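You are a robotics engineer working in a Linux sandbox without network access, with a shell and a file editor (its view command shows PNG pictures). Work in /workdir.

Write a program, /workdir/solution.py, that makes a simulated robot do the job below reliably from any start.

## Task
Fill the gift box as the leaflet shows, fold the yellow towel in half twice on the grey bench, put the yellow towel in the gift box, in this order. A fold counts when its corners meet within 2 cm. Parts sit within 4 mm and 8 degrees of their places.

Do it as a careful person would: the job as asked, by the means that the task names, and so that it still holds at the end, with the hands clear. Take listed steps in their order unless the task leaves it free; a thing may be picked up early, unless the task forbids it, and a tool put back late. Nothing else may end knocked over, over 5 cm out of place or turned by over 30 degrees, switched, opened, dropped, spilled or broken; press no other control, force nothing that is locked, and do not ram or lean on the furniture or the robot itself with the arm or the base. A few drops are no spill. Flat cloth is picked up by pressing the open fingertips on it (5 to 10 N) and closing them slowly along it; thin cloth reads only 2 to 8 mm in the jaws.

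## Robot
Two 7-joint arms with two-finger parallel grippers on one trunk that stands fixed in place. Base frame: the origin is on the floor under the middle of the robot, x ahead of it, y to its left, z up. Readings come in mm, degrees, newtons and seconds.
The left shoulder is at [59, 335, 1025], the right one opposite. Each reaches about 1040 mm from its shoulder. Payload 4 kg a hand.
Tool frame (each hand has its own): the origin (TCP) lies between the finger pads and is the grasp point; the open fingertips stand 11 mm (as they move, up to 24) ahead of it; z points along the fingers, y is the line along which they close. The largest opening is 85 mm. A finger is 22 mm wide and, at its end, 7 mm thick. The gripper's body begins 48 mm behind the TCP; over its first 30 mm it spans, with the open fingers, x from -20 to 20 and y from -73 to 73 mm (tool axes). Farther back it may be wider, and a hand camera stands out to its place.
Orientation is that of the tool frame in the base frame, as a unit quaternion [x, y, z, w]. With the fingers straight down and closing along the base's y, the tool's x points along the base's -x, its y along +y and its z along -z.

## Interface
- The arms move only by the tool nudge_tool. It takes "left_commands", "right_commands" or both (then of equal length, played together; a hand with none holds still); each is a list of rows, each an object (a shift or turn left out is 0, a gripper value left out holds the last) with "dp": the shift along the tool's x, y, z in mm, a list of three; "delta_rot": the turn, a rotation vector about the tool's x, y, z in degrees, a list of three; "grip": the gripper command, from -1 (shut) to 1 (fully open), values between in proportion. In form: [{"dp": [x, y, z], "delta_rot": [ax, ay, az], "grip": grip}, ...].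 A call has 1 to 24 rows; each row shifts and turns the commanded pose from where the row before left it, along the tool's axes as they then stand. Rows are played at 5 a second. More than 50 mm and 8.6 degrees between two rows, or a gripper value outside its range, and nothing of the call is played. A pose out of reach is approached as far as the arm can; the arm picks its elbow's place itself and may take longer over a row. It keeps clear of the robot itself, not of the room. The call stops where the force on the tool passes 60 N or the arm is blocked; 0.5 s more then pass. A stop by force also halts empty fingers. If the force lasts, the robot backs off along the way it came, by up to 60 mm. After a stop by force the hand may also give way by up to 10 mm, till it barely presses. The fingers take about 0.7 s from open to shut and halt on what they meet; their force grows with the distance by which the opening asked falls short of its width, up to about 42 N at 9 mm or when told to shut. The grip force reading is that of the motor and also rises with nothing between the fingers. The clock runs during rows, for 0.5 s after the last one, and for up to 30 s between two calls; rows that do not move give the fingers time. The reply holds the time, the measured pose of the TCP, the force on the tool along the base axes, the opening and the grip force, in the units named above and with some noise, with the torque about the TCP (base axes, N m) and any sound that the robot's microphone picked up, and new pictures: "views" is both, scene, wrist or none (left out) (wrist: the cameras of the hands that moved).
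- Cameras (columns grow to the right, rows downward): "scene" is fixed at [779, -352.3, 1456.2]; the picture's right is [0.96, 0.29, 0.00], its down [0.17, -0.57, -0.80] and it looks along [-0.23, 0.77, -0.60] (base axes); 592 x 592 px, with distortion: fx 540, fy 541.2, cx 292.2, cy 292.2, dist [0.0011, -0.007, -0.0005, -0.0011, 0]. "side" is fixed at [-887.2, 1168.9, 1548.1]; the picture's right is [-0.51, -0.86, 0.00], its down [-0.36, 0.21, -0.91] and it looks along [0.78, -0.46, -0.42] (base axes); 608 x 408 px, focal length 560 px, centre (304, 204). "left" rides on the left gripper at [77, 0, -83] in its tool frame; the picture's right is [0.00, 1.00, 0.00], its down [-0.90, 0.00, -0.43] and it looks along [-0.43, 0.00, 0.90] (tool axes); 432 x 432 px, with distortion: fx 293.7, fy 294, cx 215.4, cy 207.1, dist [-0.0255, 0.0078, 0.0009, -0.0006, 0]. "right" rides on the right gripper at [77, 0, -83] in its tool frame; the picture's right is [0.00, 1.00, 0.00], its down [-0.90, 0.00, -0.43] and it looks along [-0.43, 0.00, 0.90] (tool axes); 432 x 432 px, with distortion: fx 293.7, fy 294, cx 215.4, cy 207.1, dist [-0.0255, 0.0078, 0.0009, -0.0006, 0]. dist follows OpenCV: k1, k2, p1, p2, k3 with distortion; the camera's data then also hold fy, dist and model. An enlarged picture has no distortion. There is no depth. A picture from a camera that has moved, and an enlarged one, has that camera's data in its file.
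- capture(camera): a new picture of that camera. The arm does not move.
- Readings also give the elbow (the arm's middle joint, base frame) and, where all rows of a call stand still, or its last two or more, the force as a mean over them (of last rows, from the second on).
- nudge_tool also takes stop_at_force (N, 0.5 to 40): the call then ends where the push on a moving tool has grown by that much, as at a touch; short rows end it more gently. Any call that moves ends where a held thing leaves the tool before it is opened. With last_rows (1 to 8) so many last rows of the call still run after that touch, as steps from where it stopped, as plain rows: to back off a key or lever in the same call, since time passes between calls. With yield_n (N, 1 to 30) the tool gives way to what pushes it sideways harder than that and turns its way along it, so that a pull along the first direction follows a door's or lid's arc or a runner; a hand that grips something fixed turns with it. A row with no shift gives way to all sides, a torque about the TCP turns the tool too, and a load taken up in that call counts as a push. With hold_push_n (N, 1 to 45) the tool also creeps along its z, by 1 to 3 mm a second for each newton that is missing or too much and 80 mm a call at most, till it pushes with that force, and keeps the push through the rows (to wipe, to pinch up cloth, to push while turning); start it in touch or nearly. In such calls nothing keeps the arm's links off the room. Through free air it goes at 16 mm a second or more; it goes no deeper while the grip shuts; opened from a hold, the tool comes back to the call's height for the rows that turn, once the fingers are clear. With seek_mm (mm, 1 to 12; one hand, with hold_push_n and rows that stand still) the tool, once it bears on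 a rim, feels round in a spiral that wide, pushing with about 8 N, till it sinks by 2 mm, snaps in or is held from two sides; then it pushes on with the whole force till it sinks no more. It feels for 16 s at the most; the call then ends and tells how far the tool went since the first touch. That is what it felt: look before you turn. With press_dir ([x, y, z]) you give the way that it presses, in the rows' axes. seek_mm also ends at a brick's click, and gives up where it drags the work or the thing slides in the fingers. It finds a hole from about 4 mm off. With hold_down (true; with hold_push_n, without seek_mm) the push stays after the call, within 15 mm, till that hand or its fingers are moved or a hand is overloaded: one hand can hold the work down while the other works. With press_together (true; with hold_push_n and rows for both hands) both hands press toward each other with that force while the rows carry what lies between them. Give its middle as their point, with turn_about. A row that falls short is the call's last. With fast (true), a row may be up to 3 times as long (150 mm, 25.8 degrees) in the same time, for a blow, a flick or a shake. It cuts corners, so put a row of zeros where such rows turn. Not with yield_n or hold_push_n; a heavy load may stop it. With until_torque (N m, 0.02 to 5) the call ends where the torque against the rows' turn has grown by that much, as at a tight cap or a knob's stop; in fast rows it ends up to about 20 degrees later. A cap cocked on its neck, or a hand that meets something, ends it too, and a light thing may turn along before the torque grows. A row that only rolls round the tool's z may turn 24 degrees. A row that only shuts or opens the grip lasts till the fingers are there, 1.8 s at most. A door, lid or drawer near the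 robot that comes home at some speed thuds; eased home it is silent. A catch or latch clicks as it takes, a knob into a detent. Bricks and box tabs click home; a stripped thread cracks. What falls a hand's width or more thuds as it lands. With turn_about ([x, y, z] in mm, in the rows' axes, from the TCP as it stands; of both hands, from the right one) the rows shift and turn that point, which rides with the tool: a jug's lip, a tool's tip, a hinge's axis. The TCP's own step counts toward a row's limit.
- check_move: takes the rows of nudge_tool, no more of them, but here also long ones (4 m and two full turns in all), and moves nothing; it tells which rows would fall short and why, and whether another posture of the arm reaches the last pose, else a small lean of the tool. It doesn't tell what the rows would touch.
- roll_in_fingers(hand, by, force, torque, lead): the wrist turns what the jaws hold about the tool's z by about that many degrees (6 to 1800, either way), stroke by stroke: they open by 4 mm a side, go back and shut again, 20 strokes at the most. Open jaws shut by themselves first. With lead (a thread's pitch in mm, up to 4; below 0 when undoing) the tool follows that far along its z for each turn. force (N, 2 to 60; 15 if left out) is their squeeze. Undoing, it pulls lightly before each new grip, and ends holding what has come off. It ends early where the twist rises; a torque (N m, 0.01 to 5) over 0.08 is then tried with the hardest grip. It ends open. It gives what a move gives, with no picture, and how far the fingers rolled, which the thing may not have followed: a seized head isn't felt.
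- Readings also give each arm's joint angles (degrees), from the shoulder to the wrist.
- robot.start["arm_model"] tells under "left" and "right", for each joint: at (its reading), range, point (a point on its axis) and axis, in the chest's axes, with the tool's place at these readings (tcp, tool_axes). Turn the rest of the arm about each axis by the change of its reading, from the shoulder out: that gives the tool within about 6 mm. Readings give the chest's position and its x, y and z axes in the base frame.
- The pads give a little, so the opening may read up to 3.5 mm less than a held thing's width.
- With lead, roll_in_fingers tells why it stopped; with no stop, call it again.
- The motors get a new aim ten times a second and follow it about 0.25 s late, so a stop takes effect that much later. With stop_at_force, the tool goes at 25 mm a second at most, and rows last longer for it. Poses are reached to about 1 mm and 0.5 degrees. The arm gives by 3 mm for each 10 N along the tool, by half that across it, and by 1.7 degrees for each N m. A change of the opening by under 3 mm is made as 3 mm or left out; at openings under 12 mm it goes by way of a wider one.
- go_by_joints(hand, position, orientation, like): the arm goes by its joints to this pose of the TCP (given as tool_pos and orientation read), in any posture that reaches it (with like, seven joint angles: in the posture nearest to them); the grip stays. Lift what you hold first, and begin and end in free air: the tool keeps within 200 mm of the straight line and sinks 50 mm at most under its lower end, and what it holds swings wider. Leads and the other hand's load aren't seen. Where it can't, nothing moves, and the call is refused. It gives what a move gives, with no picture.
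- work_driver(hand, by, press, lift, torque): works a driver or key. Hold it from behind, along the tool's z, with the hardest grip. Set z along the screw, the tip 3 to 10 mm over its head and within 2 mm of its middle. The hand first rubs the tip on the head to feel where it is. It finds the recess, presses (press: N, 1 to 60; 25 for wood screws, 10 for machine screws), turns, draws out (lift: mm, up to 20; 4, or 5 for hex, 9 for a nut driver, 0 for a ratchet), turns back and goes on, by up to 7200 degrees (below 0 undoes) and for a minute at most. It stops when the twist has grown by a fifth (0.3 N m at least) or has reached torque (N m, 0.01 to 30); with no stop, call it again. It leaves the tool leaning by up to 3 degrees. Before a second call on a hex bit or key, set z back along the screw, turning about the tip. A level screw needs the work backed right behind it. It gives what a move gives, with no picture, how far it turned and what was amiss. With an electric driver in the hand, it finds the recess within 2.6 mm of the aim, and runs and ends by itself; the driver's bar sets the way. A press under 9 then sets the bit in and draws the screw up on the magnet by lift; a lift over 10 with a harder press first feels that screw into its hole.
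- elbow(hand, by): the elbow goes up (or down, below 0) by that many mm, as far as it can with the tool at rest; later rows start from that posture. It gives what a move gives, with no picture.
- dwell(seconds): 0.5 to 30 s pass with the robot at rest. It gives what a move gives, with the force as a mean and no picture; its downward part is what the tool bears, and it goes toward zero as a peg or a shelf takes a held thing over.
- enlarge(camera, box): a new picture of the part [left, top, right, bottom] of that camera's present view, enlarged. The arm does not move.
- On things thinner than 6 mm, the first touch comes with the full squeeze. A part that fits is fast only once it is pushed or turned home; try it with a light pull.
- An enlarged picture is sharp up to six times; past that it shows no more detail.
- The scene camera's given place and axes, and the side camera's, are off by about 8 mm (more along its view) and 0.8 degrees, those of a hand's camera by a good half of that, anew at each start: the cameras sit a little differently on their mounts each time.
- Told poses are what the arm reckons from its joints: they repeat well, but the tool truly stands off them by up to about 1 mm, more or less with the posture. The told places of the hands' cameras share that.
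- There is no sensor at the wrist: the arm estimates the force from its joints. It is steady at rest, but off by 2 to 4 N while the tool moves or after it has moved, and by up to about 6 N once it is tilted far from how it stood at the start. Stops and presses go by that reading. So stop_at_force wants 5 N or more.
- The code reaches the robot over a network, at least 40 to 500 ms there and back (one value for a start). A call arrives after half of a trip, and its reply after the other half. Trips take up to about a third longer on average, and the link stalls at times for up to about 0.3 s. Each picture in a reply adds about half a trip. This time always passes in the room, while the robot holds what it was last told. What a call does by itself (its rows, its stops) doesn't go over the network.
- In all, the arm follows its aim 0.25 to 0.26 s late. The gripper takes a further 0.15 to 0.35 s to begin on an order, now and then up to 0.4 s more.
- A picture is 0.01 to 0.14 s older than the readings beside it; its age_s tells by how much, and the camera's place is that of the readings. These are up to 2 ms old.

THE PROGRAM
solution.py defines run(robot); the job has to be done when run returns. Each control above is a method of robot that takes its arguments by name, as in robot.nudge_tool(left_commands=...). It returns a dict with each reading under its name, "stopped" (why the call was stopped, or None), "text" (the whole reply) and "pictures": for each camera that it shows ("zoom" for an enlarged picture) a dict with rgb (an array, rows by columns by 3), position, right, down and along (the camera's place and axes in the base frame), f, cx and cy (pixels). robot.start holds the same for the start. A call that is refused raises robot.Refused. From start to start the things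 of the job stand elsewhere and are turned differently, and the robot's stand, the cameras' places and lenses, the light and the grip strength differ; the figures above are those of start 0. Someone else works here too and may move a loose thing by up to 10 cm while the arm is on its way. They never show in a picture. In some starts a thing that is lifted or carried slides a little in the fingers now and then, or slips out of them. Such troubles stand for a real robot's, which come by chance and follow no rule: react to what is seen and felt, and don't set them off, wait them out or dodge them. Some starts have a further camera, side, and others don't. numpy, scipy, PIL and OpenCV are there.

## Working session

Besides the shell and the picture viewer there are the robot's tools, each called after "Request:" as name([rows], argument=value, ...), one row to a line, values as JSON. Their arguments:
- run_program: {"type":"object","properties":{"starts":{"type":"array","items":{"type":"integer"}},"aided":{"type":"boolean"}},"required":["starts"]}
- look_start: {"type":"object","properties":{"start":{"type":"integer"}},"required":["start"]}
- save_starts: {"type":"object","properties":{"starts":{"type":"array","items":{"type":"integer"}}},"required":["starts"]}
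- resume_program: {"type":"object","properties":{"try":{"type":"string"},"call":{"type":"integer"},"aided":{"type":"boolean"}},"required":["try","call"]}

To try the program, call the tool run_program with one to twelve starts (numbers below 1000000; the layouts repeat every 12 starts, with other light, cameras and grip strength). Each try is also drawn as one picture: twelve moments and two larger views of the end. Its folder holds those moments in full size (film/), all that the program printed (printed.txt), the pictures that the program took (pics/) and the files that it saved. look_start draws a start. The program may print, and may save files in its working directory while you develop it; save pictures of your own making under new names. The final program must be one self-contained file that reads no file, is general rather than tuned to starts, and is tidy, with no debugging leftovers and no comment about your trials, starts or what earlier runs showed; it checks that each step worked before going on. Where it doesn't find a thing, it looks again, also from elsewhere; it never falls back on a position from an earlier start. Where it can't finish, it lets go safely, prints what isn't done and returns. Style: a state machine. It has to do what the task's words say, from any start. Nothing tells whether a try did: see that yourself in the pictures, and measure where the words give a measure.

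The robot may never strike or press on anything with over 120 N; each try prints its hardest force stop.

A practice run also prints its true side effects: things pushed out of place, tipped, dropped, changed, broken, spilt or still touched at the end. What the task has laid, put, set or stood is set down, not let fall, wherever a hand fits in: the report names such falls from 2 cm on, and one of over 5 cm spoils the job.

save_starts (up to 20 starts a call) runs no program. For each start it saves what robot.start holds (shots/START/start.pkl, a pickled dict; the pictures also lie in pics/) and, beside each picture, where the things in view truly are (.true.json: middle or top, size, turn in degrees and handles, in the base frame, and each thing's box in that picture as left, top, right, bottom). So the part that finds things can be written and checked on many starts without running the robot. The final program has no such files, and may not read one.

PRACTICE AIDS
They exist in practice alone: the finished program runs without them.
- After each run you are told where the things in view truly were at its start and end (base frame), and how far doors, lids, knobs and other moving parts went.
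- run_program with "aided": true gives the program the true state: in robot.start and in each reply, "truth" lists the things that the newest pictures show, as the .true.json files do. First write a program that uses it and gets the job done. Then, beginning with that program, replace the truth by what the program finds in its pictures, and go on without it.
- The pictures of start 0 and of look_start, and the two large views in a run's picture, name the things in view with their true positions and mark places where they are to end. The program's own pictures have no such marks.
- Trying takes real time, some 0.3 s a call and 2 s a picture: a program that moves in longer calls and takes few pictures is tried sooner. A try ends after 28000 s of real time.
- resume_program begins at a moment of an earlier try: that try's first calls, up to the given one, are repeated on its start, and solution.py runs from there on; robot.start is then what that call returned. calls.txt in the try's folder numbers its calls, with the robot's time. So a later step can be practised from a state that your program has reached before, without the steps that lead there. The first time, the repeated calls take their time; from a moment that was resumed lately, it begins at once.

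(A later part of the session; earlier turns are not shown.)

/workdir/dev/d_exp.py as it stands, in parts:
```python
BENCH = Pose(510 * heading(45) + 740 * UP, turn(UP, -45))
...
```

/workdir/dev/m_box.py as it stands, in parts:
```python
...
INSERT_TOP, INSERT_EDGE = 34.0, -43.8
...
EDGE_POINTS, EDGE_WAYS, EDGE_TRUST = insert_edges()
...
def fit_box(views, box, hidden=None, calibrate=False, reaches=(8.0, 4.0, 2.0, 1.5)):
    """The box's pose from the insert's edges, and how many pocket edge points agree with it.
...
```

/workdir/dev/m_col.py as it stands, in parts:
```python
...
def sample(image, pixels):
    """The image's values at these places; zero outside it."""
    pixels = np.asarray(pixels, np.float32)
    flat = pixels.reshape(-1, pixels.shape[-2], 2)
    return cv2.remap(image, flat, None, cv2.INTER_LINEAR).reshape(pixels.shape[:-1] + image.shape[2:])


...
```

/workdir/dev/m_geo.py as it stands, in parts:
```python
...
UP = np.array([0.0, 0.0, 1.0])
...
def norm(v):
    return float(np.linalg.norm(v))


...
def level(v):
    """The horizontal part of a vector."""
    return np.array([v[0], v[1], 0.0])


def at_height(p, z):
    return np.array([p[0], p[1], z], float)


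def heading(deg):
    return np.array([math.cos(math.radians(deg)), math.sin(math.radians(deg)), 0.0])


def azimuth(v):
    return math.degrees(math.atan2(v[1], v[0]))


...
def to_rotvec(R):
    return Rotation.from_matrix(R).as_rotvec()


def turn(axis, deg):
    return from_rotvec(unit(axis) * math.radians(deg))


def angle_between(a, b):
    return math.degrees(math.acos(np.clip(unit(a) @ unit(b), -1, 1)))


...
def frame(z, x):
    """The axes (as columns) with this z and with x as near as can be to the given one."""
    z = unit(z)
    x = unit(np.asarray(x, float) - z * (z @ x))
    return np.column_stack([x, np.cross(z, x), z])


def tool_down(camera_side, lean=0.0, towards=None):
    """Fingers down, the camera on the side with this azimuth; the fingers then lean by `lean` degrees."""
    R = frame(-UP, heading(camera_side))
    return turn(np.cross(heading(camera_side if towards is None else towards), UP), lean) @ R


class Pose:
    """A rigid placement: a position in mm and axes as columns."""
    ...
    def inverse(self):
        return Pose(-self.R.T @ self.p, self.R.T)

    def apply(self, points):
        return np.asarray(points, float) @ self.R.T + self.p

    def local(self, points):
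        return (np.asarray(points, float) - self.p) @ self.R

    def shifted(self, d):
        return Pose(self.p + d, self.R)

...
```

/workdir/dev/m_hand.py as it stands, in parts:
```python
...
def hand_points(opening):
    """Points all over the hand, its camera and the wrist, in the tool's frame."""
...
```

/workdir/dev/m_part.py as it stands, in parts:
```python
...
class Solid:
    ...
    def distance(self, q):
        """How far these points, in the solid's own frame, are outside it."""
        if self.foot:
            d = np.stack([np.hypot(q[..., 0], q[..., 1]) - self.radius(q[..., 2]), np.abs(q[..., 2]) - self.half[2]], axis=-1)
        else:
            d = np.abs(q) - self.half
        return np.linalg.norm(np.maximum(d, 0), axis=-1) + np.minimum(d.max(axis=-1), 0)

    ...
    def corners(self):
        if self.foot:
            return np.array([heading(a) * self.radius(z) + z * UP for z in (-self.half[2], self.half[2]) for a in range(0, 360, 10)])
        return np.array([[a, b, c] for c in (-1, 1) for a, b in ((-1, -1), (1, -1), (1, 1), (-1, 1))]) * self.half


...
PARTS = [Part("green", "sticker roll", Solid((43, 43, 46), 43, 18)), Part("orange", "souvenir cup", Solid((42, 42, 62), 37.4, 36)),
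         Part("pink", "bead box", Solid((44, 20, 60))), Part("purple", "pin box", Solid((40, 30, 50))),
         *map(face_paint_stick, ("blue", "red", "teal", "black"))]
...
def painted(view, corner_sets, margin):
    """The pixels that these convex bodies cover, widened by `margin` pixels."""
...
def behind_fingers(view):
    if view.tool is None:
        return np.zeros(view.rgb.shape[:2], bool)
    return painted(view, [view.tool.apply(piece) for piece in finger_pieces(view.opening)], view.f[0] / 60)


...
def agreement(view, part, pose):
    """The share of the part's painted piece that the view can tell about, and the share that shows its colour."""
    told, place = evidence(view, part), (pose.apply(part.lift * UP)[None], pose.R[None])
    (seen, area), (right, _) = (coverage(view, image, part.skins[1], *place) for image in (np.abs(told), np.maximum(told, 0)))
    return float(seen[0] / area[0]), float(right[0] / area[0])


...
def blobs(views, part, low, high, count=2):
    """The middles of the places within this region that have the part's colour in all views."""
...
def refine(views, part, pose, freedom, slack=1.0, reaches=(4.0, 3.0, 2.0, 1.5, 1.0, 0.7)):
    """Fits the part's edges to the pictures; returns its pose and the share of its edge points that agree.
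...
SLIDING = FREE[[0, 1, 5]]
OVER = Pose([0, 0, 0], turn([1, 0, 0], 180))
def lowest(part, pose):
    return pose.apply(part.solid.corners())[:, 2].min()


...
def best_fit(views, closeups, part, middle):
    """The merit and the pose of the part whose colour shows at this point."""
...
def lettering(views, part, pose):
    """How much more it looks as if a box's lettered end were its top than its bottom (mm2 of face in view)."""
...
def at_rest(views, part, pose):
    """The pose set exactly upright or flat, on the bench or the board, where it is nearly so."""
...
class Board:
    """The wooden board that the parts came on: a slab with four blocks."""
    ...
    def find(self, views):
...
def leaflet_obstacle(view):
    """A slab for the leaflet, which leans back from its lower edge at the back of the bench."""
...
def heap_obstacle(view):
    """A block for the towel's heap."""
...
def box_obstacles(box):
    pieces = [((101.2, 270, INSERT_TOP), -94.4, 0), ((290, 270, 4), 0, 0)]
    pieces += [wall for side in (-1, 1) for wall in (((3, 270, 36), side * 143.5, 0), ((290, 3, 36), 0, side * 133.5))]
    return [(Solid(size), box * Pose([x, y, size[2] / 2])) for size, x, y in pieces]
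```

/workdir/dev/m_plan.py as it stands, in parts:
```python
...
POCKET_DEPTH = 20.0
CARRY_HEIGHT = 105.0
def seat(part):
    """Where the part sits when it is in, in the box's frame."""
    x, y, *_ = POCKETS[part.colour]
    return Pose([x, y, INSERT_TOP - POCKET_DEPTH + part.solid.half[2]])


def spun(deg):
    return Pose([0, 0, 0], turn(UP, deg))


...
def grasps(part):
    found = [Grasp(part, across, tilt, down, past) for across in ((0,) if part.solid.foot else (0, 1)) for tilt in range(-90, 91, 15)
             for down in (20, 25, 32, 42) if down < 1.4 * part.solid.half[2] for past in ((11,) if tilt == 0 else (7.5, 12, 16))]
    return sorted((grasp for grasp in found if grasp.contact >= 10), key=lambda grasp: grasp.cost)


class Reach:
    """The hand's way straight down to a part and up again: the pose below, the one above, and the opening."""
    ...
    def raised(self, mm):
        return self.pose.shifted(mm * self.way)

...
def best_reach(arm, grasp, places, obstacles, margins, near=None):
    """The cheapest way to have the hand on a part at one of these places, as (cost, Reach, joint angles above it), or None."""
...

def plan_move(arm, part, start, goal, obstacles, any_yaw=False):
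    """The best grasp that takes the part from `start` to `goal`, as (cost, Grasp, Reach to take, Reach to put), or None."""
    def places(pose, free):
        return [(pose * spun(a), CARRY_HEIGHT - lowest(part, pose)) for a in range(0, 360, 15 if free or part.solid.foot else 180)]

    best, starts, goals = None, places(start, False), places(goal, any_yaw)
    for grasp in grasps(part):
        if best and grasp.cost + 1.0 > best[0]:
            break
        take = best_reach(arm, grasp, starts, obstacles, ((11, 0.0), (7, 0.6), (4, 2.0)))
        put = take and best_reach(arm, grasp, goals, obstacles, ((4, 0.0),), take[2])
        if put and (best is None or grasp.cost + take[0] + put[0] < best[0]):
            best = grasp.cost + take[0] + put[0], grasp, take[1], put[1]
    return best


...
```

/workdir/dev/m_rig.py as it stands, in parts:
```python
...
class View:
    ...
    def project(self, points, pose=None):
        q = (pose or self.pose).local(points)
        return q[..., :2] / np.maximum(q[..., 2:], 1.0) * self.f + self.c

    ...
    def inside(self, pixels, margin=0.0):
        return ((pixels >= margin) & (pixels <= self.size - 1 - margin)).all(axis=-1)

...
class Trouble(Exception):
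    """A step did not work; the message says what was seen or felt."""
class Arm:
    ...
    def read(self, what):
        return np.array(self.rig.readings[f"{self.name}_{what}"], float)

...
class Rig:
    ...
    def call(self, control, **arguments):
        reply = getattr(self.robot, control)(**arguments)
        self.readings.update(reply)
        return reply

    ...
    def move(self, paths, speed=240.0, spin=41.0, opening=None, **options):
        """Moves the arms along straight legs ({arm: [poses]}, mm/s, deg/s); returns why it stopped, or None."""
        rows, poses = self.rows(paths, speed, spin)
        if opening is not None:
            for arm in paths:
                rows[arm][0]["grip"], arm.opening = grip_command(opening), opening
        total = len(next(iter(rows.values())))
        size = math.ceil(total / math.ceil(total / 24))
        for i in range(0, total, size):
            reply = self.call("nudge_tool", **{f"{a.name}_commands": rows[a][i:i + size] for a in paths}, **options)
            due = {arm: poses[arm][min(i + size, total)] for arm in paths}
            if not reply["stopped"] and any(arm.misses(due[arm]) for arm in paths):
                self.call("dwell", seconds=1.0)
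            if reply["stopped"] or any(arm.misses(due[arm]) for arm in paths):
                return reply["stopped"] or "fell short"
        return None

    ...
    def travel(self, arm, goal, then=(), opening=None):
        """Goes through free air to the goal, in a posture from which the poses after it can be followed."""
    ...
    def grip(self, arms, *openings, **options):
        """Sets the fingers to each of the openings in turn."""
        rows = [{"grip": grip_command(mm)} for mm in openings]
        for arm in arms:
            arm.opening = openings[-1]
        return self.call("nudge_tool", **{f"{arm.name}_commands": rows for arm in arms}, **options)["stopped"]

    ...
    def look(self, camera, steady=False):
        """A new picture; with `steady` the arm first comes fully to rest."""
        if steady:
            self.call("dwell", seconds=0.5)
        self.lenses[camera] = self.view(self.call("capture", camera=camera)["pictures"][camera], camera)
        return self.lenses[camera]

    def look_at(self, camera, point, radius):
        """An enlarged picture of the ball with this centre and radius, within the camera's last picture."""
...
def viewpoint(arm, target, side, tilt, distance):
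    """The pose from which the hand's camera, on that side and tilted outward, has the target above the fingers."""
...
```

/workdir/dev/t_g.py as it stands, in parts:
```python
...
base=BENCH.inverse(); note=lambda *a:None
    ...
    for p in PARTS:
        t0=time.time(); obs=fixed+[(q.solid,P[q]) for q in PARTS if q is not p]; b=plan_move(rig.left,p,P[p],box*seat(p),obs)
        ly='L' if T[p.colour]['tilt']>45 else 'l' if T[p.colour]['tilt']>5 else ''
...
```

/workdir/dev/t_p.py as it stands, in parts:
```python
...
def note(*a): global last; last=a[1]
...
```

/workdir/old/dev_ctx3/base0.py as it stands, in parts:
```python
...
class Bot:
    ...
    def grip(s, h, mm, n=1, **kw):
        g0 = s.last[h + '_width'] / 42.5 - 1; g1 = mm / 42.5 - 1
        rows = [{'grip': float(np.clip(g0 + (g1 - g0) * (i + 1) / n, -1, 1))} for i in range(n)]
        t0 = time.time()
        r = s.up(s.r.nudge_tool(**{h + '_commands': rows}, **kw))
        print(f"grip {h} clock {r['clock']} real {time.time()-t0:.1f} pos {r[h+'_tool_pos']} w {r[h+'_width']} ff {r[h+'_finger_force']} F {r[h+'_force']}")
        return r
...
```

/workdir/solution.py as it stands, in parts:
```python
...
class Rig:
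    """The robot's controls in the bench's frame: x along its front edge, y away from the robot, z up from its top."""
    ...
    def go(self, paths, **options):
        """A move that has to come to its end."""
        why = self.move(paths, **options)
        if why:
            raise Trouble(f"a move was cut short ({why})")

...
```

```bash
cd /workdir/dev; python3 - <<'E'
s=open('m_plan.py').read()
a=s.index("def plan_move")
s=s[:a]+'''def alike(part, pose):
    """The poses in which the part looks the same as in this one."""
    return [pose * spun(a) for a in range(0, 360, 15 if part.solid.foot else 180)]


class Move:
    """A plan to take a part from one pose to another."""

    def __init__(self, cost, grasp, take, put):
        self.cost, self.grasp, self.take, self.put = cost, grasp, take, put


def plan_put(arm, part, grasp, goals, obstacles, near):
    return best_reach(arm, grasp, [(goal, CARRY_HEIGHT - lowest(part, goal)) for goal in goals], obstacles, ((4, 0.0),), near)


def plan_move(arm, part, start, goals, obstacles):
    """The best Move that takes the part from `start` to one of the goals, or None."""
    best, starts = None, [(pose, CARRY_HEIGHT - lowest(part, pose)) for pose in alike(part, start)]
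    for grasp in grasps(part):
        if best and grasp.cost + 1.0 > best.cost:
            break
        take = best_reach(arm, grasp, starts, obstacles, ((11, 0.0), (7, 0.6), (4, 2.0)))
        put = take and plan_put(arm, part, grasp, goals, obstacles, take[2])
        if put and (best is None or grasp.cost + take[0] + put[0] < best.cost):
            best = Move(grasp.cost + take[0] + put[0], grasp, take[1], put[1])
    return best


def free_spots(near, obstacles, count=3):
    """Roomy places on the bench, well apart from each other."""
    spots = np.array([[x, y, 10.0] for x in range(-400, 200, 20) for y in range(110, 310, 20)])
    room = np.min([solid.distance(pose.local(spots)) for solid, pose in obstacles], axis=0)
    spots = spots[np.argsort(0.08 * np.linalg.norm(spots - near, axis=1) - np.minimum(room, 80))]
    for _ in range(count):
        yield level(spots[0])
        spots = spots[np.linalg.norm(spots - spots[0], axis=1) > 90]


def plan_aside(arm, part, start, obstacles):
    """A Move to a free spot of the bench, with the part upright or else lying along the bench; None if there is none."""
    side = start.R[:, np.abs(start.R[2, :2]).argmax()]
    lying = frame(heading(0), UP) @ frame(UP, start.R.T @ side * np.sign(side[2] + 1e-6)).T
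    for turns in ([turn(UP, a) for a in range(0, 360, 15)], [turn(UP, a) @ lying for a in (-30, 0, 30, 150, 180, 210)]):
        moves = []
        for spot in free_spots(start.p, obstacles):
            goals = [Pose(spot - lowest(part, Pose([0, 0, 0], R)) * UP, R) for R in turns]
            moves += filter(None, [plan_move(arm, part, start, goals, obstacles)])
            if moves and moves[-1].cost < 5.5:
                break
        if moves:
            return min(moves, key=lambda move: move.cost)
    return None
'''
open('m_plan.py','w').write(s)
s=open('t_g.py').read()
s=s.replace("box*seat(p),obs)","alike(p,box*seat(p)),obs)").replace("b[0]","b.cost").replace("b[1]","b.grasp").replace("b[2]","b.take").replace("b[3]","b.put").replace("a[3]","a.put")
open('t_g.py','w').write(s)
E
cat > m_pack.py <<'E'


# ---------------------------------------------------------------- filling the box

RIGHT_PARKED = Pose([400.0, -350.0, 260.0], tool_down(75))
SURVEY_SIDES = (((-15, 18), (195, 18), (250, 20)), ((30, 22), (150, 22), (90, -15)))


class Moved(Trouble):
    """Something is no longer where it was seen."""


class Packing:
    """The left hand's work on the parts, and what is known about the things on the bench."""

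    def __init__(self, rig):
        self.rig, self.arm = rig, rig.left
        self.box = self.board = None
        self.scenery, self.loose, self.seated = [], {}, []
        self.part = self.held = None

    def poses(self):
        return {**self.loose, **{part: self.box * seat(part) for part in self.seated}}

    def obstacles(self, but=None):
        board = [(solid, self.board * Pose(middle)) for solid, middle in Board.pieces]
        return self.scenery + board + box_obstacles(self.box) + [(p.solid, pose) for p, pose in self.poses().items() if p is not but]

    # Looking

    def look_from(self, target, side, tilt, distance):
        self.rig.travel(self.arm, viewpoint(self.arm, np.array(target, float), side, tilt, distance), opening=None if self.held else 85.0)
        return self.rig.look("left", steady=True)

    def hidden(self, view, points):
        """Which of these points on the insert lie behind the fingers or a part."""
        bodies = [(self.box * seat(part)).apply(np.maximum(part.solid.corners(), [-99, -99, POCKET_DEPTH + 3 - part.solid.half[2]]))
                  for part in self.seated] if self.box else []
        mask = behind_fingers(view) | painted(view, bodies, 0)
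        if self.held:
            mask |= painted(view, [(view.tool * self.held).apply(self.part.solid.corners())], 6)
        return sample(mask.astype(np.float32), view.project(points)[None])[0] > 0.1

    def find_box(self):
        for x, y in ([self.box.p[:2]] if self.box else []) + [(300, 230), (420, 200), (150, 200)]:
            view = self.look_from([x, y, 0], 90, -17, 520)
            box = find_box(view)
            if box:
                self.box = box
                note('BOX', box.p, azimuth(box.R[:, 0]))  #D
                return view
        raise Trouble("the gift box was not found")

    def calibrate(self):
        """Learns from views all round the insert how the hand's camera sits on its mount."""
        insert = self.box.apply([-92, 0, INSERT_TOP])
        outward = azimuth(insert - self.arm.kin.shoulder)
        views = [self.look_from(insert, outward + side, tilt, 380) for side, tilt in ((90, -35), (90, 20), (0, -25), (-90, 20), (-90, -35))]
        box, _ = fit_box(views, self.box, calibrate=True, reaches=(10.0, 6.0, 3.0, 1.5))
        agreeing = [fit_box([view], box, reaches=(1.5,))[1] for view in views]
        note('CALIB', agreeing, box.p, azimuth(box.R[:, 0]), views[0].mount[:3], np.degrees(views[0].mount[3:]) * 10)  #D
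        if min(agreeing) < 60:
            views[0].mount[:] = 0
            raise Moved("the views of the box do not agree")
        self.box = box

    def survey(self, parts, target, sides):
        """Looks at the bench round the target from three sides, and notes the poses of the parts found there."""
        region = (target[0] - 290, -50, 4), (target[0] + 290, 440, 125)
        wholes, closeups = [self.look_from(at_height(target, 0) + [0, 30, 0], 90, -17, 520)], {part: [] for part in parts}
        for side, tilt in sides:
            view = self.look_from(at_height(target, 30), side, tilt, 400)
            wholes.append(view)
            for part in parts:
                for spot in blobs(wholes, part, *region, count=3 if part.colour == "black" else 1):
                    if view.inside(view.project(spot), 10):
                        closeups[part].append(self.rig.look_at("left", spot, 60))
        for part in parts:
            for spot in blobs(wholes, part, *region, count=3):
                near = [view for view in closeups[part] if view.inside(view.project(spot), 70)]
                merit, pose = best_fit(wholes, near, part, spot) if len(near) > 1 else (0, None)
                if merit > 1.25:
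                    self.loose[part] = self.right_way_up(part, at_rest(near, part, pose), near)
                    note('PART', part.colour, merit * 100, self.loose[part].p, self.loose[part].R[:, 2] * 100, true_error(self.rig, part, self.loose[part]))  #D
                    break
        return wholes

    def right_way_up(self, part, pose, views):
        """A box has its lettering on top; where neither end showed, it is looked at."""
        if part.solid.foot:
            return pose
        told = lettering(views, part, pose)
        note('LETTERS', part.colour, told)  #D
        return pose if told > 0 else pose * OVER

    def take_stock(self, target):
        """Finds the parts that are not yet in the box, the board, and what else is in the way."""
        wanted, self.loose = [part for part in PARTS if part not in self.seated], {}
        wholes = self.survey(wanted, target, SURVEY_SIDES[0])
        self.board = Board().find(wholes) or self.board
        if self.board is None:
            raise Trouble("the board was not found")
        self.scenery = leaflet_obstacle(wholes[0]) + heap_obstacle(wholes[0])
        note('SCENERY', self.board.p, azimuth(self.board.R[:, 0]), [(s.half.round(), p.p.round()) for s, p in self.scenery])  #D
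        for sides, x in ((1, target[0]), (0, target[0] + 280), (0, self.box.p[0]), (1, target[0] - 120)):
            missing = [part for part in wanted if part not in self.loose]
            if missing:
                self.survey(missing, np.array([x, 190.0, 0.0]), SURVEY_SIDES[sides])

    # Taking

    def take(self, part, move):
        """Grips the part as planned, if a last look finds all as it was, and lifts it."""
        rig, arm, reach, pose = self.rig, self.arm, move.take, self.loose[part]
        rig.travel(arm, reach.above, [reach.pose], opening=reach.opening)
        view = rig.look("left", steady=True)
        for other, place in self.loose.items():
            seen, right = agreement(view, other, place)
            if seen > 0.5 and right < 0.55 * seen:
                raise Moved(f"the {other.title} has moved")
        seen_at, edges = refine([rig.look_at("left", pose.p, 48)], part, pose, 0.5 * SLIDING, slack=0.0)
        note('TAKE', part.colour, f'cost {move.cost:.1f} tilt {move.grasp.tilt} down {move.grasp.down} open {reach.opening} edges {edges:.2f}', seen_at.p - pose.p, true_error(rig, part, seen_at))  #D
        if edges < 0.3:
            raise Moved(f"the {part.title} has moved")
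        reach = Reach(seen_at * pose.inverse() * reach.pose, reach.opening, 60)
        fingertips = reach.pose.apply(hand_points(reach.opening))[:, 2].min()
        rig.go({arm: [reach.raised(max(25, pose.apply(part.solid.corners())[:, 2].max() + 12 - fingertips))]}, speed=120.0)
        if rig.move({arm: [reach.pose]}, speed=25.0, stop_at_force=7):
            rig.move({arm: [reach.raised(35), reach.above]}, speed=80.0)
            raise Moved(f"the fingers met something on their way to the {part.title}")
        rig.grip([arm], move.grasp.width - 5)
        note('GRIP', arm.width, 'for', move.grasp.width, arm.read('finger_force'), arm.force, arm.pose.p - reach.pose.p)  #D
        if not -4.5 < arm.width - move.grasp.width < 2:
            rig.grip([arm], reach.opening)
            rig.move({arm: [reach.raised(35), reach.above]}, speed=80.0)
            raise Moved(f"the fingers did not close on the {part.title} as they should")
        del self.loose[part]
        self.part, self.held = part, move.grasp.tool.inverse()
        self.carry([reach.raised(35), Pose(at_height(reach.above.p, move.take.above.p[2]), reach.pose.R)], speed=100.0)

    def check_hold(self):
        if self.arm.width < self.arm.opening + 1:
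            self.held = None
            raise Moved(f"the {self.part.title} slipped from the fingers")

    def carry(self, poses, **options):
        why = self.rig.move({self.arm: poses}, **options)
        self.check_hold()
        if why:
            raise Trouble(f"the {self.part.title} could not be carried on ({why})")

    # Putting

    def measure_hold(self):
        """Finds from the picture how the part sits in the fingers."""
        part, tool = self.part, self.arm.pose
        view = self.rig.look_at("left", (tool * self.held).p, part.solid.half[2] + 14)
        freedom = np.diag([3.0, 1.0, 3.0, 0.01, 0.06, 0.01]) @ np.kron(np.eye(2), tool.R.T)
        pose, edges = refine([view], part, tool * self.held, freedom, slack=0.0)
        shift = (tool.inverse() * pose).p - self.held.p  #D
        note('HOLD', f'{edges:.2f}', shift, np.degrees(to_rotvec((tool.inverse() * pose).R @ self.held.R.T)), 'prior', true_error(self.rig, part, tool * self.held), 'fit', true_error(self.rig, part, pose))  #D
        if edges > 0.35:
            self.held = tool.inverse() * pose

    def see_box(self, reaches):
        view = self.rig.look("left", steady=True)
        box, agreeing = fit_box([view], self.box, self.hidden, reaches=reaches)
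        points = self.box.apply(EDGE_POINTS[EDGE_TRUST == 1])
        due = (view.inside(view.project(points), 10) & ~self.hidden(view, points)).sum()
        note('SEEBOX', agreeing, 'of', due, (box.p - self.box.p), azimuth(self.box.R.T @ box.R[:, 0]) * 10)  #D
        if due > 25:
            if agreeing < 0.35 * due:
                raise Moved("the box has moved")
            self.box = box

    def insert(self, move):
        """Sets the held part into its pocket."""
        rig, arm, part, reach = self.rig, self.arm, self.part, move.put
        goal = self.box.inverse() * reach.pose * move.grasp.tool.inverse()

        def over(height):
            return (self.box * goal * self.held.inverse()).shifted(height * UP)

        rig.travel(arm, reach.above, [reach.pose])
        self.check_hold()
        self.see_box((8.0, 4.0, 2.0, 1.2))
        self.measure_hold()
        self.carry([over(POCKET_DEPTH + 55), over(POCKET_DEPTH + 12)], speed=70.0)
        self.see_box((3.0, 1.5, 1.0))
        self.measure_hold()
        self.carry([over(POCKET_DEPTH + 6)], speed=40.0)
        why = rig.move({arm: [over(-6)]}, speed=20.0, stop_at_force=6)
        note('IN', why and why[:60], self.box.R.T @ (arm.pose.p - over(0).p), arm.force)  #D
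        if (arm.pose.p - over(0).p)[2] > 5:
            reply = rig.call("nudge_tool", left_commands=[{}] * 2, hold_push_n=8, seek_mm=5, press_dir=(-arm.pose.R[2]).tolist())
            note('SEEK', reply['stopped'], self.box.R.T @ (arm.pose.p - over(0).p), arm.force)  #D
        self.release(reach.opening)
        self.seated.append(part)

    def release(self, opening):
        reach = Reach(self.arm.pose, opening, 90)
        self.rig.grip([self.arm], opening)
        self.held = None
        self.rig.move({self.arm: [reach.raised(35), reach.above]}, speed=100.0)

    def set_aside(self, move):
        """Sets the held part down on the bench."""
        rig, arm, part, reach = self.rig, self.arm, self.part, move.put
        rig.travel(arm, reach.above, [reach.pose])
        self.check_hold()
        rig.look("left", steady=True)
        self.measure_hold()
        pose = reach.pose * move.grasp.tool.inverse() * self.held.inverse()
        self.carry([pose.shifted(15 * UP)], speed=80.0)
        why = rig.move({arm: [pose.shifted(-5 * UP)]}, speed=15.0, stop_at_force=5)
        note('ASIDE', why and why[:60], arm.pose.p - pose.p, arm.force)  #D
        self.loose[part] = pose * self.held
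        self.release(reach.opening)
E
cat >> d_exp.py <<'E'
def true_error(rig, part, pose):
    for t in rig.readings.get('truth', []):
        if t['name'].startswith(part.colour) and 'centre' in t:
            return f"err{(pose.p - rig.base.apply(t['centre'])).round(1).tolist()} tilt {angle_between(pose.R[:, 2], UP):.1f}/{t['tilt']}".replace(', ', ',')
E
cat > e32.py <<'E'
def run(robot):
    rig = Rig(robot, BENCH); s = Packing(rig)
    rig.travel(rig.right, RIGHT_PARKED)
    s.find_box(); s.calibrate(); s.take_stock(np.array([-270.0, 190.0, 0.0])); fails = 0
    while len(s.seated) < 8 and fails < 3:
        part = PARTS[len(s.seated)]
        try:
            obs = s.obstacles(part); move = plan_move(s.arm, part, s.loose[part], alike(part, s.box * seat(part)), obs)
            if move and move.cost < 7: s.take(part, move); s.insert(move)
            else: move = plan_aside(s.arm, part, s.loose[part], obs); s.take(part, move); s.set_aside(move)
        except (Trouble, robot.Refused) as e:
            note('TROUBLE', e); fails += 1
            if s.held: break
            s.take_stock(s.board.p)
    s.look_from(s.box.p, 90, -17, 450); print('seated', len(s.seated), 'fails', fails)
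E
export OMP_NUM_THREADS=1; python3 t_g.py 0 7; ./mk m_col.py m_out.py m_box.py m_part.py m_hand.py m_plan.py m_pack.py e32.py; cat lg cl
```

```text
1451
0 purL NONE ASIDE 4.7 t90,32,c20 g12/10[-124.  170.   30.] 2s | redL 6.6 t-60,20,c12 g5/7 ASIDE 5.1 t75,25,c21 g5/6[-138.  290.   61.] 6s
7 pinL NONE ASIDE NONE 10s
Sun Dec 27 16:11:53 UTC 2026
#!/bin/bash
r=$1; shift; cd /workdir
for d in $(ls -d runs/${r}_*); do echo == $d; grep -v '  \. \|^  File\|^    \|^$\|^Traceback' $d/log.txt | grep "${1:-.}" | sed 's/\.0\b//g; s/, /,/g' | cut -c1-${2:-170}; done
#!/usr/bin/env python3
"""cl RUNDIR from to : compact call list in the bench frame"""
import sys; sys.path.insert(0,'/workdir/dev')
from lib import *
load('m_geo','d_exp')
log=pickle.load(open(glob.glob(f'/workdir/runs/{sys.argv[1]}')[0]+'/log.pkl','rb'))
for i,(n,k,r) in enumerate(log):
    if not int(sys.argv[2])<=i<=int(sys.argv[3]): continue
    o=f"{i} {r.get('clock',0):.1f} {n[:5]} "
    for h in('left','right'):
        if h+'_commands' in k or k.get('hand')==h:
            R=BENCH.R.T@Rotation.from_quat(r[h+'_orientation']).as_matrix()
            o+=f"{h[0].upper()}{BENCH.local(r[h+'_tool_pos']).round().astype(int).tolist()} ln{angle_between(R[:,2],-UP):.0f} w{r[h+'_width']} J{[round(a) for a in r[h+'_joint angles']]} ".replace(', ',',')
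            if len(sys.argv)>4: o+=f"F{(BENCH.R.T@r[h+'_force']).round().astype(int).tolist()} "
    b=[t for t in r.get('truth',[]) if t['name']=='gift box' and 'centre' in t]
    print(o,(r.get('stopped') or '')[:90],b and BENCH.local(b[0]['centre']).round().astype(int)[:2].tolist() or '')
```

Request:
run_program(starts=[3,6,2,0,9,5], aided=true)

```text
start 3: the program ran to its end; ended at 254 s after 214 calls; force stops 0; side effects: none; picture: runs/031_start3/film.png
truly, at the start (base frame, mm): gift box middle [767.0, 231.0, 758.0], turned 21.0 degrees; orange souvenir cup middle [382.0, 762.0, 780.0], turned 92.0 degrees; green sticker roll middle [293.0, 640.0, 772.0], turned 46.0 degrees; purple pin box middle [236.0, 613.0, 774.0], turned -42.0 degrees; pink bead box middle [419.0, 670.0, 779.0], turned -33.0 degrees; red face paint stick middle [259.0, 506.0, 775.0], turned -33.0 degrees; blue face paint stick middle [201.0, 679.0, 775.0], turned 160.0 degrees; black face paint stick middle [353.0, 682.0, 784.0], turned 58.0 degrees; teal face paint stick middle [209.0, 550.0, 775.0], turned -56.0 degrees; yellow towel middle [539.0, 490.0, 762.0], its own corners [[467.0, 407.0, 743.0], [553.0, 472.0, 743.0], [599.0, 587.0, 743.0], [392.0, 437.0, 743.0]], 29% lying open; grey bench top [912.0, 361.0, 740.0], turned -45.0 degrees; gift box top [813.0, 248.0, 744.0], turned 21.0 degrees; keepsake board middle [330.0, 666.0, 751.0], turned -42.0 degrees
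truly, at the end (base frame, mm): gift box middle [767.0, 231.0, 758.0], turned 21.0 degrees; orange souvenir cup middle [382.0, 762.0, 780.0], turned 92.0 degrees; green sticker roll middle [669.0, 159.0, 777.0], turned -6.0 degrees; purple pin box middle [236.0, 613.0, 774.0], turned -42.0 degrees; pink bead box middle [419.0, 670.0, 779.0], turned -33.0 degrees; red face paint stick middle [259.0, 506.0, 775.0], turned -33.0 degrees; blue face paint stick middle [201.0, 679.0, 775.0], turned 160.0 degrees; black face paint stick middle [353.0, 682.0, 784.0], turned 58.0 degrees; teal face paint stick middle [209.0, 550.0, 775.0], turned -56.0 degrees; yellow towel middle [539.0, 490.0, 762.0], its own corners [[467.0, 407.0, 743.0], [553.0, 472.0, 743.0], [599.0, 587.0, 743.0], [392.0, 437.0, 743.0]], 29% lying open; grey bench top [912.0, 361.0, 740.0], turned -45.0 degrees; gift box top [813.0, 248.0, 744.0], turned 21.0 degrees
seated 1 fails 3

start 6: the program ran to its end; ended at 494 s after 299 calls; force stops 0; side effects: none; picture: runs/031_start6/film.png
truly, at the start (base frame, mm): gift box middle [789.0, 216.0, 758.0], turned -25.0 degrees; orange souvenir cup middle [339.0, 776.0, 780.0], turned -46.0 degrees; green sticker roll middle [250.0, 517.0, 769.0], turned -98.0 degrees; purple pin box middle [160.0, 648.0, 769.0], turned 123.0 degrees; pink bead box middle [252.0, 732.0, 770.0], turned -144.0 degrees; red face paint stick middle [354.0, 596.0, 775.0], turned -43.0 degrees; blue face paint stick middle [387.0, 803.0, 775.0], turned 23.0 degrees; black face paint stick middle [206.0, 610.0, 784.0], turned 1.0 degrees; teal face paint stick middle [270.0, 652.0, 784.0], turned 172.0 degrees; yellow towel middle [574.0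, 469.0, 771.0], its own corners [[502.0, 385.0, 743.0], [583.0, 461.0, 742.0], [628.0, 563.0, 753.0], [544.0, 427.0, 815.0]], 17% lying open; grey bench top [912.0, 361.0, 740.0], turned -45.0 degrees; gift box top [833.0, 195.0, 744.0], turned -25.0 degrees; keepsake board middle [308.0, 668.0, 751.0], turned -45.0 degrees
truly, at the end (base frame, mm): gift box middle [794.0, 205.0, 758.0], turned -24.0 degrees; orange souvenir cup middle [646.0, 161.0, 785.0], turned -104.0 degrees; green sticker roll middle [675.0, 223.0, 777.0], turned -35.0 degrees; purple pin box middle [703.0, 286.0, 779.0], turned -24.0 degrees; pink bead box middle [729.0, 346.0, 784.0], turned 155.0 degrees; red face paint stick middle [697.0, 139.0, 789.0], turned -105.0 degrees; blue face paint stick middle [724.0, 201.0, 789.0], turned -38.0 degrees; black face paint stick middle [206.0, 610.0, 784.0], turned 1.0 degrees; teal face paint stick middle [779.0, 322.0, 789.0], turned -114.0 degrees; yellow towel middle [574.0, 469.0, 771.0], its own corners [[502.0, 385.0, 743.0], [583.0, 461.0, 742.0], [628.0, 563.0, 753.0], [544.0, 427.0, 815.0]], 17% lying open; grey bench top [912.0, 361.0, 740.0], turned -45.0 degrees; gift box top [839.0, 185.0, 744.0], turned -24.0 degrees
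seated 7 fails 3

start 2: the program ran to its end; ended at 277 s after 195 calls; force stops 0; side effects: fan pins is still touched; picture: runs/031_start2/film.png
truly, at the start (base frame, mm): gift box middle [726.0, 254.0, 758.0], turned 129.0 degrees; orange souvenir cup middle [340.0, 811.0, 780.0], turned -152.0 degrees; green sticker roll middle [185.0, 694.0, 772.0], turned 125.0 degrees; purple pin box middle [248.0, 555.0, 769.0], turned 113.0 degrees; pink bead box middle [271.0, 752.0, 779.0], turned -45.0 degrees; red face paint stick middle [354.0, 644.0, 749.0], turned 43.0 degrees; blue face paint stick middle [132.0, 625.0, 775.0], turned -73.0 degrees; black face paint stick middle [427.0, 757.0, 775.0], turned -8.0 degrees; teal face paint stick middle [285.0, 607.0, 775.0], turned 165.0 degrees; yellow towel middle [484.0, 528.0, 771.0], its own corners [[417.0, 439.0, 744.0], [492.0, 521.0, 742.0], [531.0, 625.0, 753.0], [457.0, 489.0, 812.0]], 17% lying open; grey bench top [877.0, 396.0, 740.0], turned -45.0 degrees; gift box top [695.0, 292.0, 744.0], turned 129.0 degrees
truly, at the end (base frame, mm): gift box middle [726.0, 253.0, 758.0], turned 129.0 degrees; orange souvenir cup middle [878.0, 226.0, 785.0], turned 24.0 degrees; green sticker roll middle [826.0, 182.0, 777.0], turned -179.0 degrees; purple pin box middle [693.0, 221.0, 1063.0], turned -135.0 degrees; pink bead box middle [721.0, 97.0, 784.0], turned -51.0 degrees; red face paint stick middle [354.0, 644.0, 749.0], turned 43.0 degrees; blue face paint stick middle [132.0, 625.0, 775.0], turned -73.0 degrees; black face paint stick middle [427.0, 757.0, 775.0], turned -8.0 degrees; teal face paint stick middle [285.0, 607.0, 775.0], turned 165.0 degrees;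 yellow towel middle [484.0, 528.0, 771.0], its own corners [[417.0, 439.0, 744.0], [492.0, 521.0, 742.0], [531.0, 625.0, 753.0], [457.0, 489.0, 812.0]], 17% lying open; grey bench top [877.0, 396.0, 740.0], turned -45.0 degrees; gift box top [695.0, 291.0, 744.0], turned 129.0 degrees
seated 3 fails 2

start 0: the program ran to its end; ended at 212 s after 152 calls; force stops 0; side effects: fan pins is still touched; picture: runs/031_start0/film.png
truly, at the start (base frame, mm): gift box middle [738.0, 257.0, 758.0], turned 33.0 degrees; orange souvenir cup middle [350.0, 728.0, 780.0], turned -128.0 degrees; green sticker roll middle [271.0, 662.0, 772.0], turned -164.0 degrees; purple pin box middle [140.0, 599.0, 755.0], turned -57.0 degrees; pink bead box middle [412.0, 661.0, 770.0], turned -128.0 degrees; red face paint stick middle [474.0, 711.0, 749.0], turned 45.0 degrees; blue face paint stick middle [225.0, 592.0, 784.0], turned 169.0 degrees; black face paint stick middle [307.0, 552.0, 775.0], turned -155.0 degrees; teal face paint stick middle [289.0, 747.0, 784.0], turned -62.0 degrees; yellow towel middle [533.0, 498.0, 769.0], its own corners [[469.0, 410.0, 744.0], [542.0, 488.0, 742.0], [575.0, 604.0, 756.0], [504.0, 439.0, 800.0]], 16% lying open; grey bench top [912.0, 361.0, 740.0], turned -45.0 degrees; gift box top [779.0, 284.0, 744.0], turned 33.0 degrees; keepsake board middle [308.0, 689.0, 751.0], turned -45.0 degrees
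truly, at the end (base frame, mm): gift box middle [736.0, 253.0, 758.0], turned 32.0 degrees; orange souvenir cup middle [690.0, 106.0, 785.0], turned 170.0 degrees; green sticker roll middle [654.0, 165.0, 777.0], turned 158.0 degrees; purple pin box middle [691.0, 218.0, 1067.0], turned 135.0 degrees; pink bead box middle [583.0, 277.0, 784.0], turned -148.0 degrees; red face paint stick middle [474.0, 711.0, 749.0], turned 45.0 degrees; blue face paint stick middle [225.0, 592.0, 784.0], turned 169.0 degrees; black face paint stick middle [307.0, 552.0, 775.0], turned -155.0 degrees; teal face paint stick middle [289.0, 747.0, 784.0], turned -62.0 degrees; yellow towel middle [533.0, 498.0, 769.0], its own corners [[469.0, 410.0, 744.0], [542.0, 488.0, 742.0], [575.0, 604.0, 756.0], [504.0, 439.0, 800.0]], 16% lying open; grey bench top [912.0, 361.0, 740.0], turned -45.0 degrees; gift box top [778.0, 279.0, 744.0], turned 32.0 degrees
seated 3 fails 1

start 9: the program ran to its end; ended at 207 s after 118 calls; force stops 0; side effects: fan beads is still touched; picture: runs/031_start9/film.png
truly, at the start (base frame, mm): gift box middle [772.0, 237.0, 758.0], turned 106.0 degrees; orange souvenir cup middle [342.0, 820.0, 760.0], turned 36.0 degrees; green sticker roll middle [325.0, 662.0, 772.0], turned -30.0 degrees; purple pin box middle [260.0, 511.0, 760.0], turned 68.0 degrees; pink bead box middle [186.0, 641.0, 750.0], turned 77.0 degrees; red face paint stick middle [322.0, 498.0, 775.0], turned -33.0 degrees; blue face paint stick middle [445.0, 617.0, 775.0], turned -22.0 degrees; black face paint stick middle [476.0, 648.0, 775.0], turned 98.0 degrees; teal face paint stick middle [441.0, 729.0, 784.0], turned 140.0 degrees; yellow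 towel middle [574.0, 446.0, 762.0], its own corners [[506.0, 364.0, 743.0], [589.0, 430.0, 743.0], [626.0, 549.0, 743.0], [438.0, 376.0, 743.0]], 28% lying open; grey bench top [948.0, 325.0, 740.0], turned -45.0 degrees; gift box top [758.0, 284.0, 744.0], turned 106.0 degrees; keepsake board middle [359.0, 660.0, 751.0], turned -45.0 degrees; leaflet middle [823.0, 632.0, 873.0], turned -43.0 degrees
truly, at the end (base frame, mm): gift box middle [772.0, 237.0, 758.0], turned 106.0 degrees; orange souvenir cup middle [900.0, 151.0, 785.0], turned 180.0 degrees; green sticker roll middle [834.0, 133.0, 777.0], turned -5.0 degrees; purple pin box middle [260.0, 511.0, 760.0], turned 68.0 degrees; pink bead box middle [707.0, 199.0, 1057.0], turned -45.0 degrees; red face paint stick middle [322.0, 498.0, 775.0], turned -33.0 degrees; blue face paint stick middle [445.0, 617.0, 775.0], turned -22.0 degrees; black face paint stick middle [476.0, 648.0, 775.0], turned 98.0 degrees; teal face paint stick middle [441.0, 729.0, 784.0], turned 140.0 degrees; yellow towel middle [574.0, 446.0, 762.0], its own corners [[506.0, 364.0, 743.0], [589.0, 430.0, 743.0], [626.0, 549.0, 743.0], [438.0, 376.0, 743.0]], 28% lying open; grey bench top [948.0, 325.0, 740.0], turned -45.0 degrees; gift box top [759.0, 284.0, 744.0], turned 106.0 degrees
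seated 2 fails 1

start 5: the program ran to its end; ended at 102 s after 73 calls; force stops 0; side effects: fan roll is still touched; picture: runs/031_start5/film.png
truly, at the start (base frame, mm): gift box middle [774.0, 241.0, 758.0], turned 144.0 degrees; orange souvenir cup middle [335.0, 862.0, 760.0], turned 52.0 degrees; green sticker roll middle [252.0, 726.0, 772.0], turned -12.0 degrees; purple pin box middle [291.0, 532.0, 765.0], turned 38.0 degrees; pink bead box middle [393.0, 779.0, 779.0], turned 42.0 degrees; red face paint stick middle [262.0, 569.0, 784.0], turned 147.0 degrees; blue face paint stick middle [204.0, 655.0, 784.0], turned -140.0 degrees; black face paint stick middle [310.0, 677.0, 784.0], turned -172.0 degrees; teal face paint stick middle [282.0, 649.0, 784.0], turned 12.0 degrees; yellow towel middle [596.0, 437.0, 770.0], its own corners [[531.0, 349.0, 744.0], [603.0, 428.0, 742.0], [640.0, 538.0, 753.0], [564.0, 382.0, 802.0]], 17% lying open; grey bench top [912.0, 361.0, 740.0], turned -45.0 degrees; gift box top [735.0, 270.0, 744.0], turned 144.0 degrees; keepsake board middle [320.0, 703.0, 751.0], turned -49.0 degrees
truly, at the end (base frame, mm): gift box middle [774.0, 241.0, 758.0], turned 144.0 degrees; orange souvenir cup middle [335.0, 862.0, 760.0], turned 52.0 degrees; green sticker roll middle [243.0, 743.0, 943.0], turned -12.0 degrees; purple pin box middle [291.0, 532.0, 765.0], turned 38.0 degrees; pink bead box middle [393.0, 779.0, 779.0], turned 42.0 degrees; red face paint stick middle [262.0, 569.0, 784.0], turned 147.0 degrees; blue face paint stick middle [204.0, 655.0, 784.0], turned -140.0 degrees; black face paint stick middle [310.0, 677.0, 784.0], turned -172.0 degrees; teal face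 paint stick middle [282.0, 649.0, 784.0], turned 12.0 degrees; yellow towel middle [596.0, 437.0, 770.0], its own corners [[531.0, 349.0, 744.0], [603.0, 428.0, 742.0], [640.0, 538.0, 753.0], [564.0, 382.0, 802.0]], 17% lying open; grey bench top [912.0, 361.0, 740.0], turned -45.0 degrees; gift box top [735.0, 270.0, 744.0], turned 144.0 degrees; keepsake board middle [320.0, 703.0, 751.0], turned -49.0 degrees
Refused: it found no way there; nothing moved
```

```bash
cd /workdir; dev/lg 031 'CALIB\|TROUBLE\|IN \|SEEK\|ASIDE\|real\|REFU\|LETT\|!' 200
```

```text
== runs/031_start0
[19 29.5] CALIB [192,162,216,181,189] [338.9,195.7,-0.2] 78.1 [-0.4,1,2.5] [2.4,0.5,-0.3]
[60 57.5] LETTERS pink 1951.4731
[60 57.5] LETTERS purple -188.46509
[78 98.5] IN stopped in row 8 (left hand): the force on the tool changed  [0.2,0.1,2.6] [1.1,0.1,0.3]
[98 123.5] IN stopped in row 5 (left hand): the force on the tool changed  [-0.5,-1.5,18.6] [1.6,-0.5,1]
[99 132.1]   ! ['the left tool went since the first touch: [-2.1,-5.6,-15.6]']
[99 132.1] SEEK stopped in row 2 (left hand): it sank and bears again,or is held from two sides; the commanded pose is now the measured one [-4.7,-5,2.5] [-1.1,1.2,1]
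[119 158.2] IN stopped in row 9 (left hand): the force on the tool changed  [0.1,-0.2,2.3] [-1,-0.6,1.5]
[135 182.1] ASIDE stopped in row 7 (left hand): the force on the tool changed  [-0.2,0.5,1.3] [-0.2,0.4,2.2]
[148 206.8] REFUSED go_by_joints it found no way there; nothing moved
[148 206.8] TROUBLE it found no way there; nothing moved
[151 211.6] real 369.8
== runs/031_start2
[19 31.6] CALIB [228,216,230,177,228] [333.4,183,-0.3] 174.2 [-1.7,-2.4,-7.6] [-2.3,2,3.6]
[61 61.4] LETTERS pink 1236.8174
[61 61.4] LETTERS purple 4162.5225
[79 106.6] IN stopped in row 3 (left hand): the force on the tool changed  [0.2,-0.4,22] [0.5,-1.3,0.2]
[80 110.4]   ! ['the left tool went since the first touch: [-0.4,-0.7,-19.1]']
[80 110.4] SEEK stopped in row 2 (left hand): it sank and bears again,or is held from two sides; the commanded pose is now the measured one [-0.1,0.3,2.8] [0.6,-2,1.3]
[91 129.9] TROUBLE the fingers did not close on the souvenir cup as they should
[131 155.8] LETTERS pink 1637.6184
[131 155.8] LETTERS purple 4796.1167
[151 196.6] IN None [0.1,0,-5.8] [1.9,-0.5,1.6]
[173 235] IN stopped in row 8 (left hand): the force on the tool changed  [-0.3,0.6,2.3] [1.3,-0.5,0.5]
[192 272.9] TROUBLE the box has moved
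[195 277.2] real 496
== runs/031_start3
[19 31.4] CALIB [191,199,229,172,221] [378.5,196.6,-0.1] 65.8 [2.6,-0.1,1.5] [1.1,2.4,-1.8]
[62 64.7] LETTERS pink 1234.3231
[62 64.7] LETTERS purple 3133.3037
[80 110.6] IN stopped in row 9 (left hand): the force on the tool changed  [0.6,-0.2,2.9] [-0.8,1.3,1]
[85 118.7] TROUBLE the black face paint stick has moved
[125 146.6] LETTERS pink 1490.2872
[125 146.6] LETTERS purple 2990.5796
[128 163.6] TROUBLE the black face paint stick has moved
[168 191.7] LETTERS pink 1350.7906
[168 191.7] LETTERS purple 3109.343
[171 207.5] TROUBLE the black face paint stick has moved
[211 236.2] LETTERS pink 1506.5681
[211 236.2] LETTERS purple 2989.7583
[214 253.6] real 482.4
== runs/031_start5
[19 31] CALIB [206,188,222,165,213] [375.5,206.4,0.3] -171.2 [0.3,1.4,0.2] [-0.5,-2.5,-5.4]
[61 60.6] LETTERS pink 1864.2141
[61 60.6] LETTERS purple 2801.502
[71 102.1] REFUSED go_by_joints it found no way there; nothing moved
[71 102.1] TROUBLE it found no way there; nothing moved
[71 102.1] REFUSED go_by_joints it found no way there; nothing moved
[71 102.1] real 198.2
== runs/031_start6
[19 36.6] CALIB [226,228,230,162,230] [404.9,200.8,0.1] 20 [-0.2,4.6,-0.4] [-5.7,1.2,-0]
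[62 77.3] LETTERS pink 1714.114
[62 77.3] LETTERS purple 2600.4526
[80 125.5] IN stopped in row 4 (left hand): the force on the tool changed  [0.2,0.2,22] [0.4,-1.6,2.9]
[81 139.2]   ! ['the left tool went since the first touch: [-2.2,-5.6,-10.7]']
[81 139.2] SEEK stopped in row 2 (left hand): it sank and bears again,or is held from two sides; the commanded pose is now the measured one [0.4,-5.9,11] [0.6,0.9,2.6]
[92 158.1] TROUBLE the fingers did not close on the souvenir cup as they should
[132 192.6] LETTERS pink 1437.8446
[132 192.6] LETTERS purple 2738.6943
[150 236] IN stopped in row 8 (left hand): the force on the tool changed  [0.7,-0.5,2.8] [-1,0.1,2.7]
[170 268.9] IN stopped in row 8 (left hand): the force on the tool changed  [-0.5,0.2,1.8] [-1.6,-0.6,3.5]
[190 305] IN stopped in row 9 (left hand): the force on the tool changed  [0.1,-0.3,1.5] [-1.1,-0.4,2.6]
[210 338.4] IN stopped in row 8 (left hand): the force on the tool changed  [-0.2,0.1,-0.2] [-0.6,-0.9,2]
[230 370.5] IN stopped in row 8 (left hand): the force on the tool changed  [-0.2,-0.4,-0.2] [-1.1,-0.3,2]
[250 403.7] IN stopped in row 8 (left hand): the force on the tool changed  [0.3,0.2,3.4] [-1.6,-0.1,2.8]
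[255 413.7] TROUBLE the black face paint stick has moved
[278 454.1] TROUBLE the black face paint stick has moved
[299 493.2] real 804.5
== runs/031_start9
[19 34.9] CALIB [223,197,227,195,221] [378,201.6,-0.8] 151.1 [-1,2,1.3] [0.2,3.7,-7.4]
[60 74.8] LETTERS pink -749.355
[60 74.8] LETTERS purple -228.6928
[79 132.6] IN stopped in row 8 (left hand): the force on the tool changed  [-0.2,0.5,3.6] [0.8,-0.5,2.4]
[101 177.8] IN stopped in row 8 (left hand): the force on the tool changed  [-0.6,0.2,2.9] [0.4,0.3,1.5]
[114 200.4] REFUSED go_by_joints it found no way there; nothing moved
[114 200.4] TROUBLE it found no way there; nothing moved
[117 206.2] real 328.3
```

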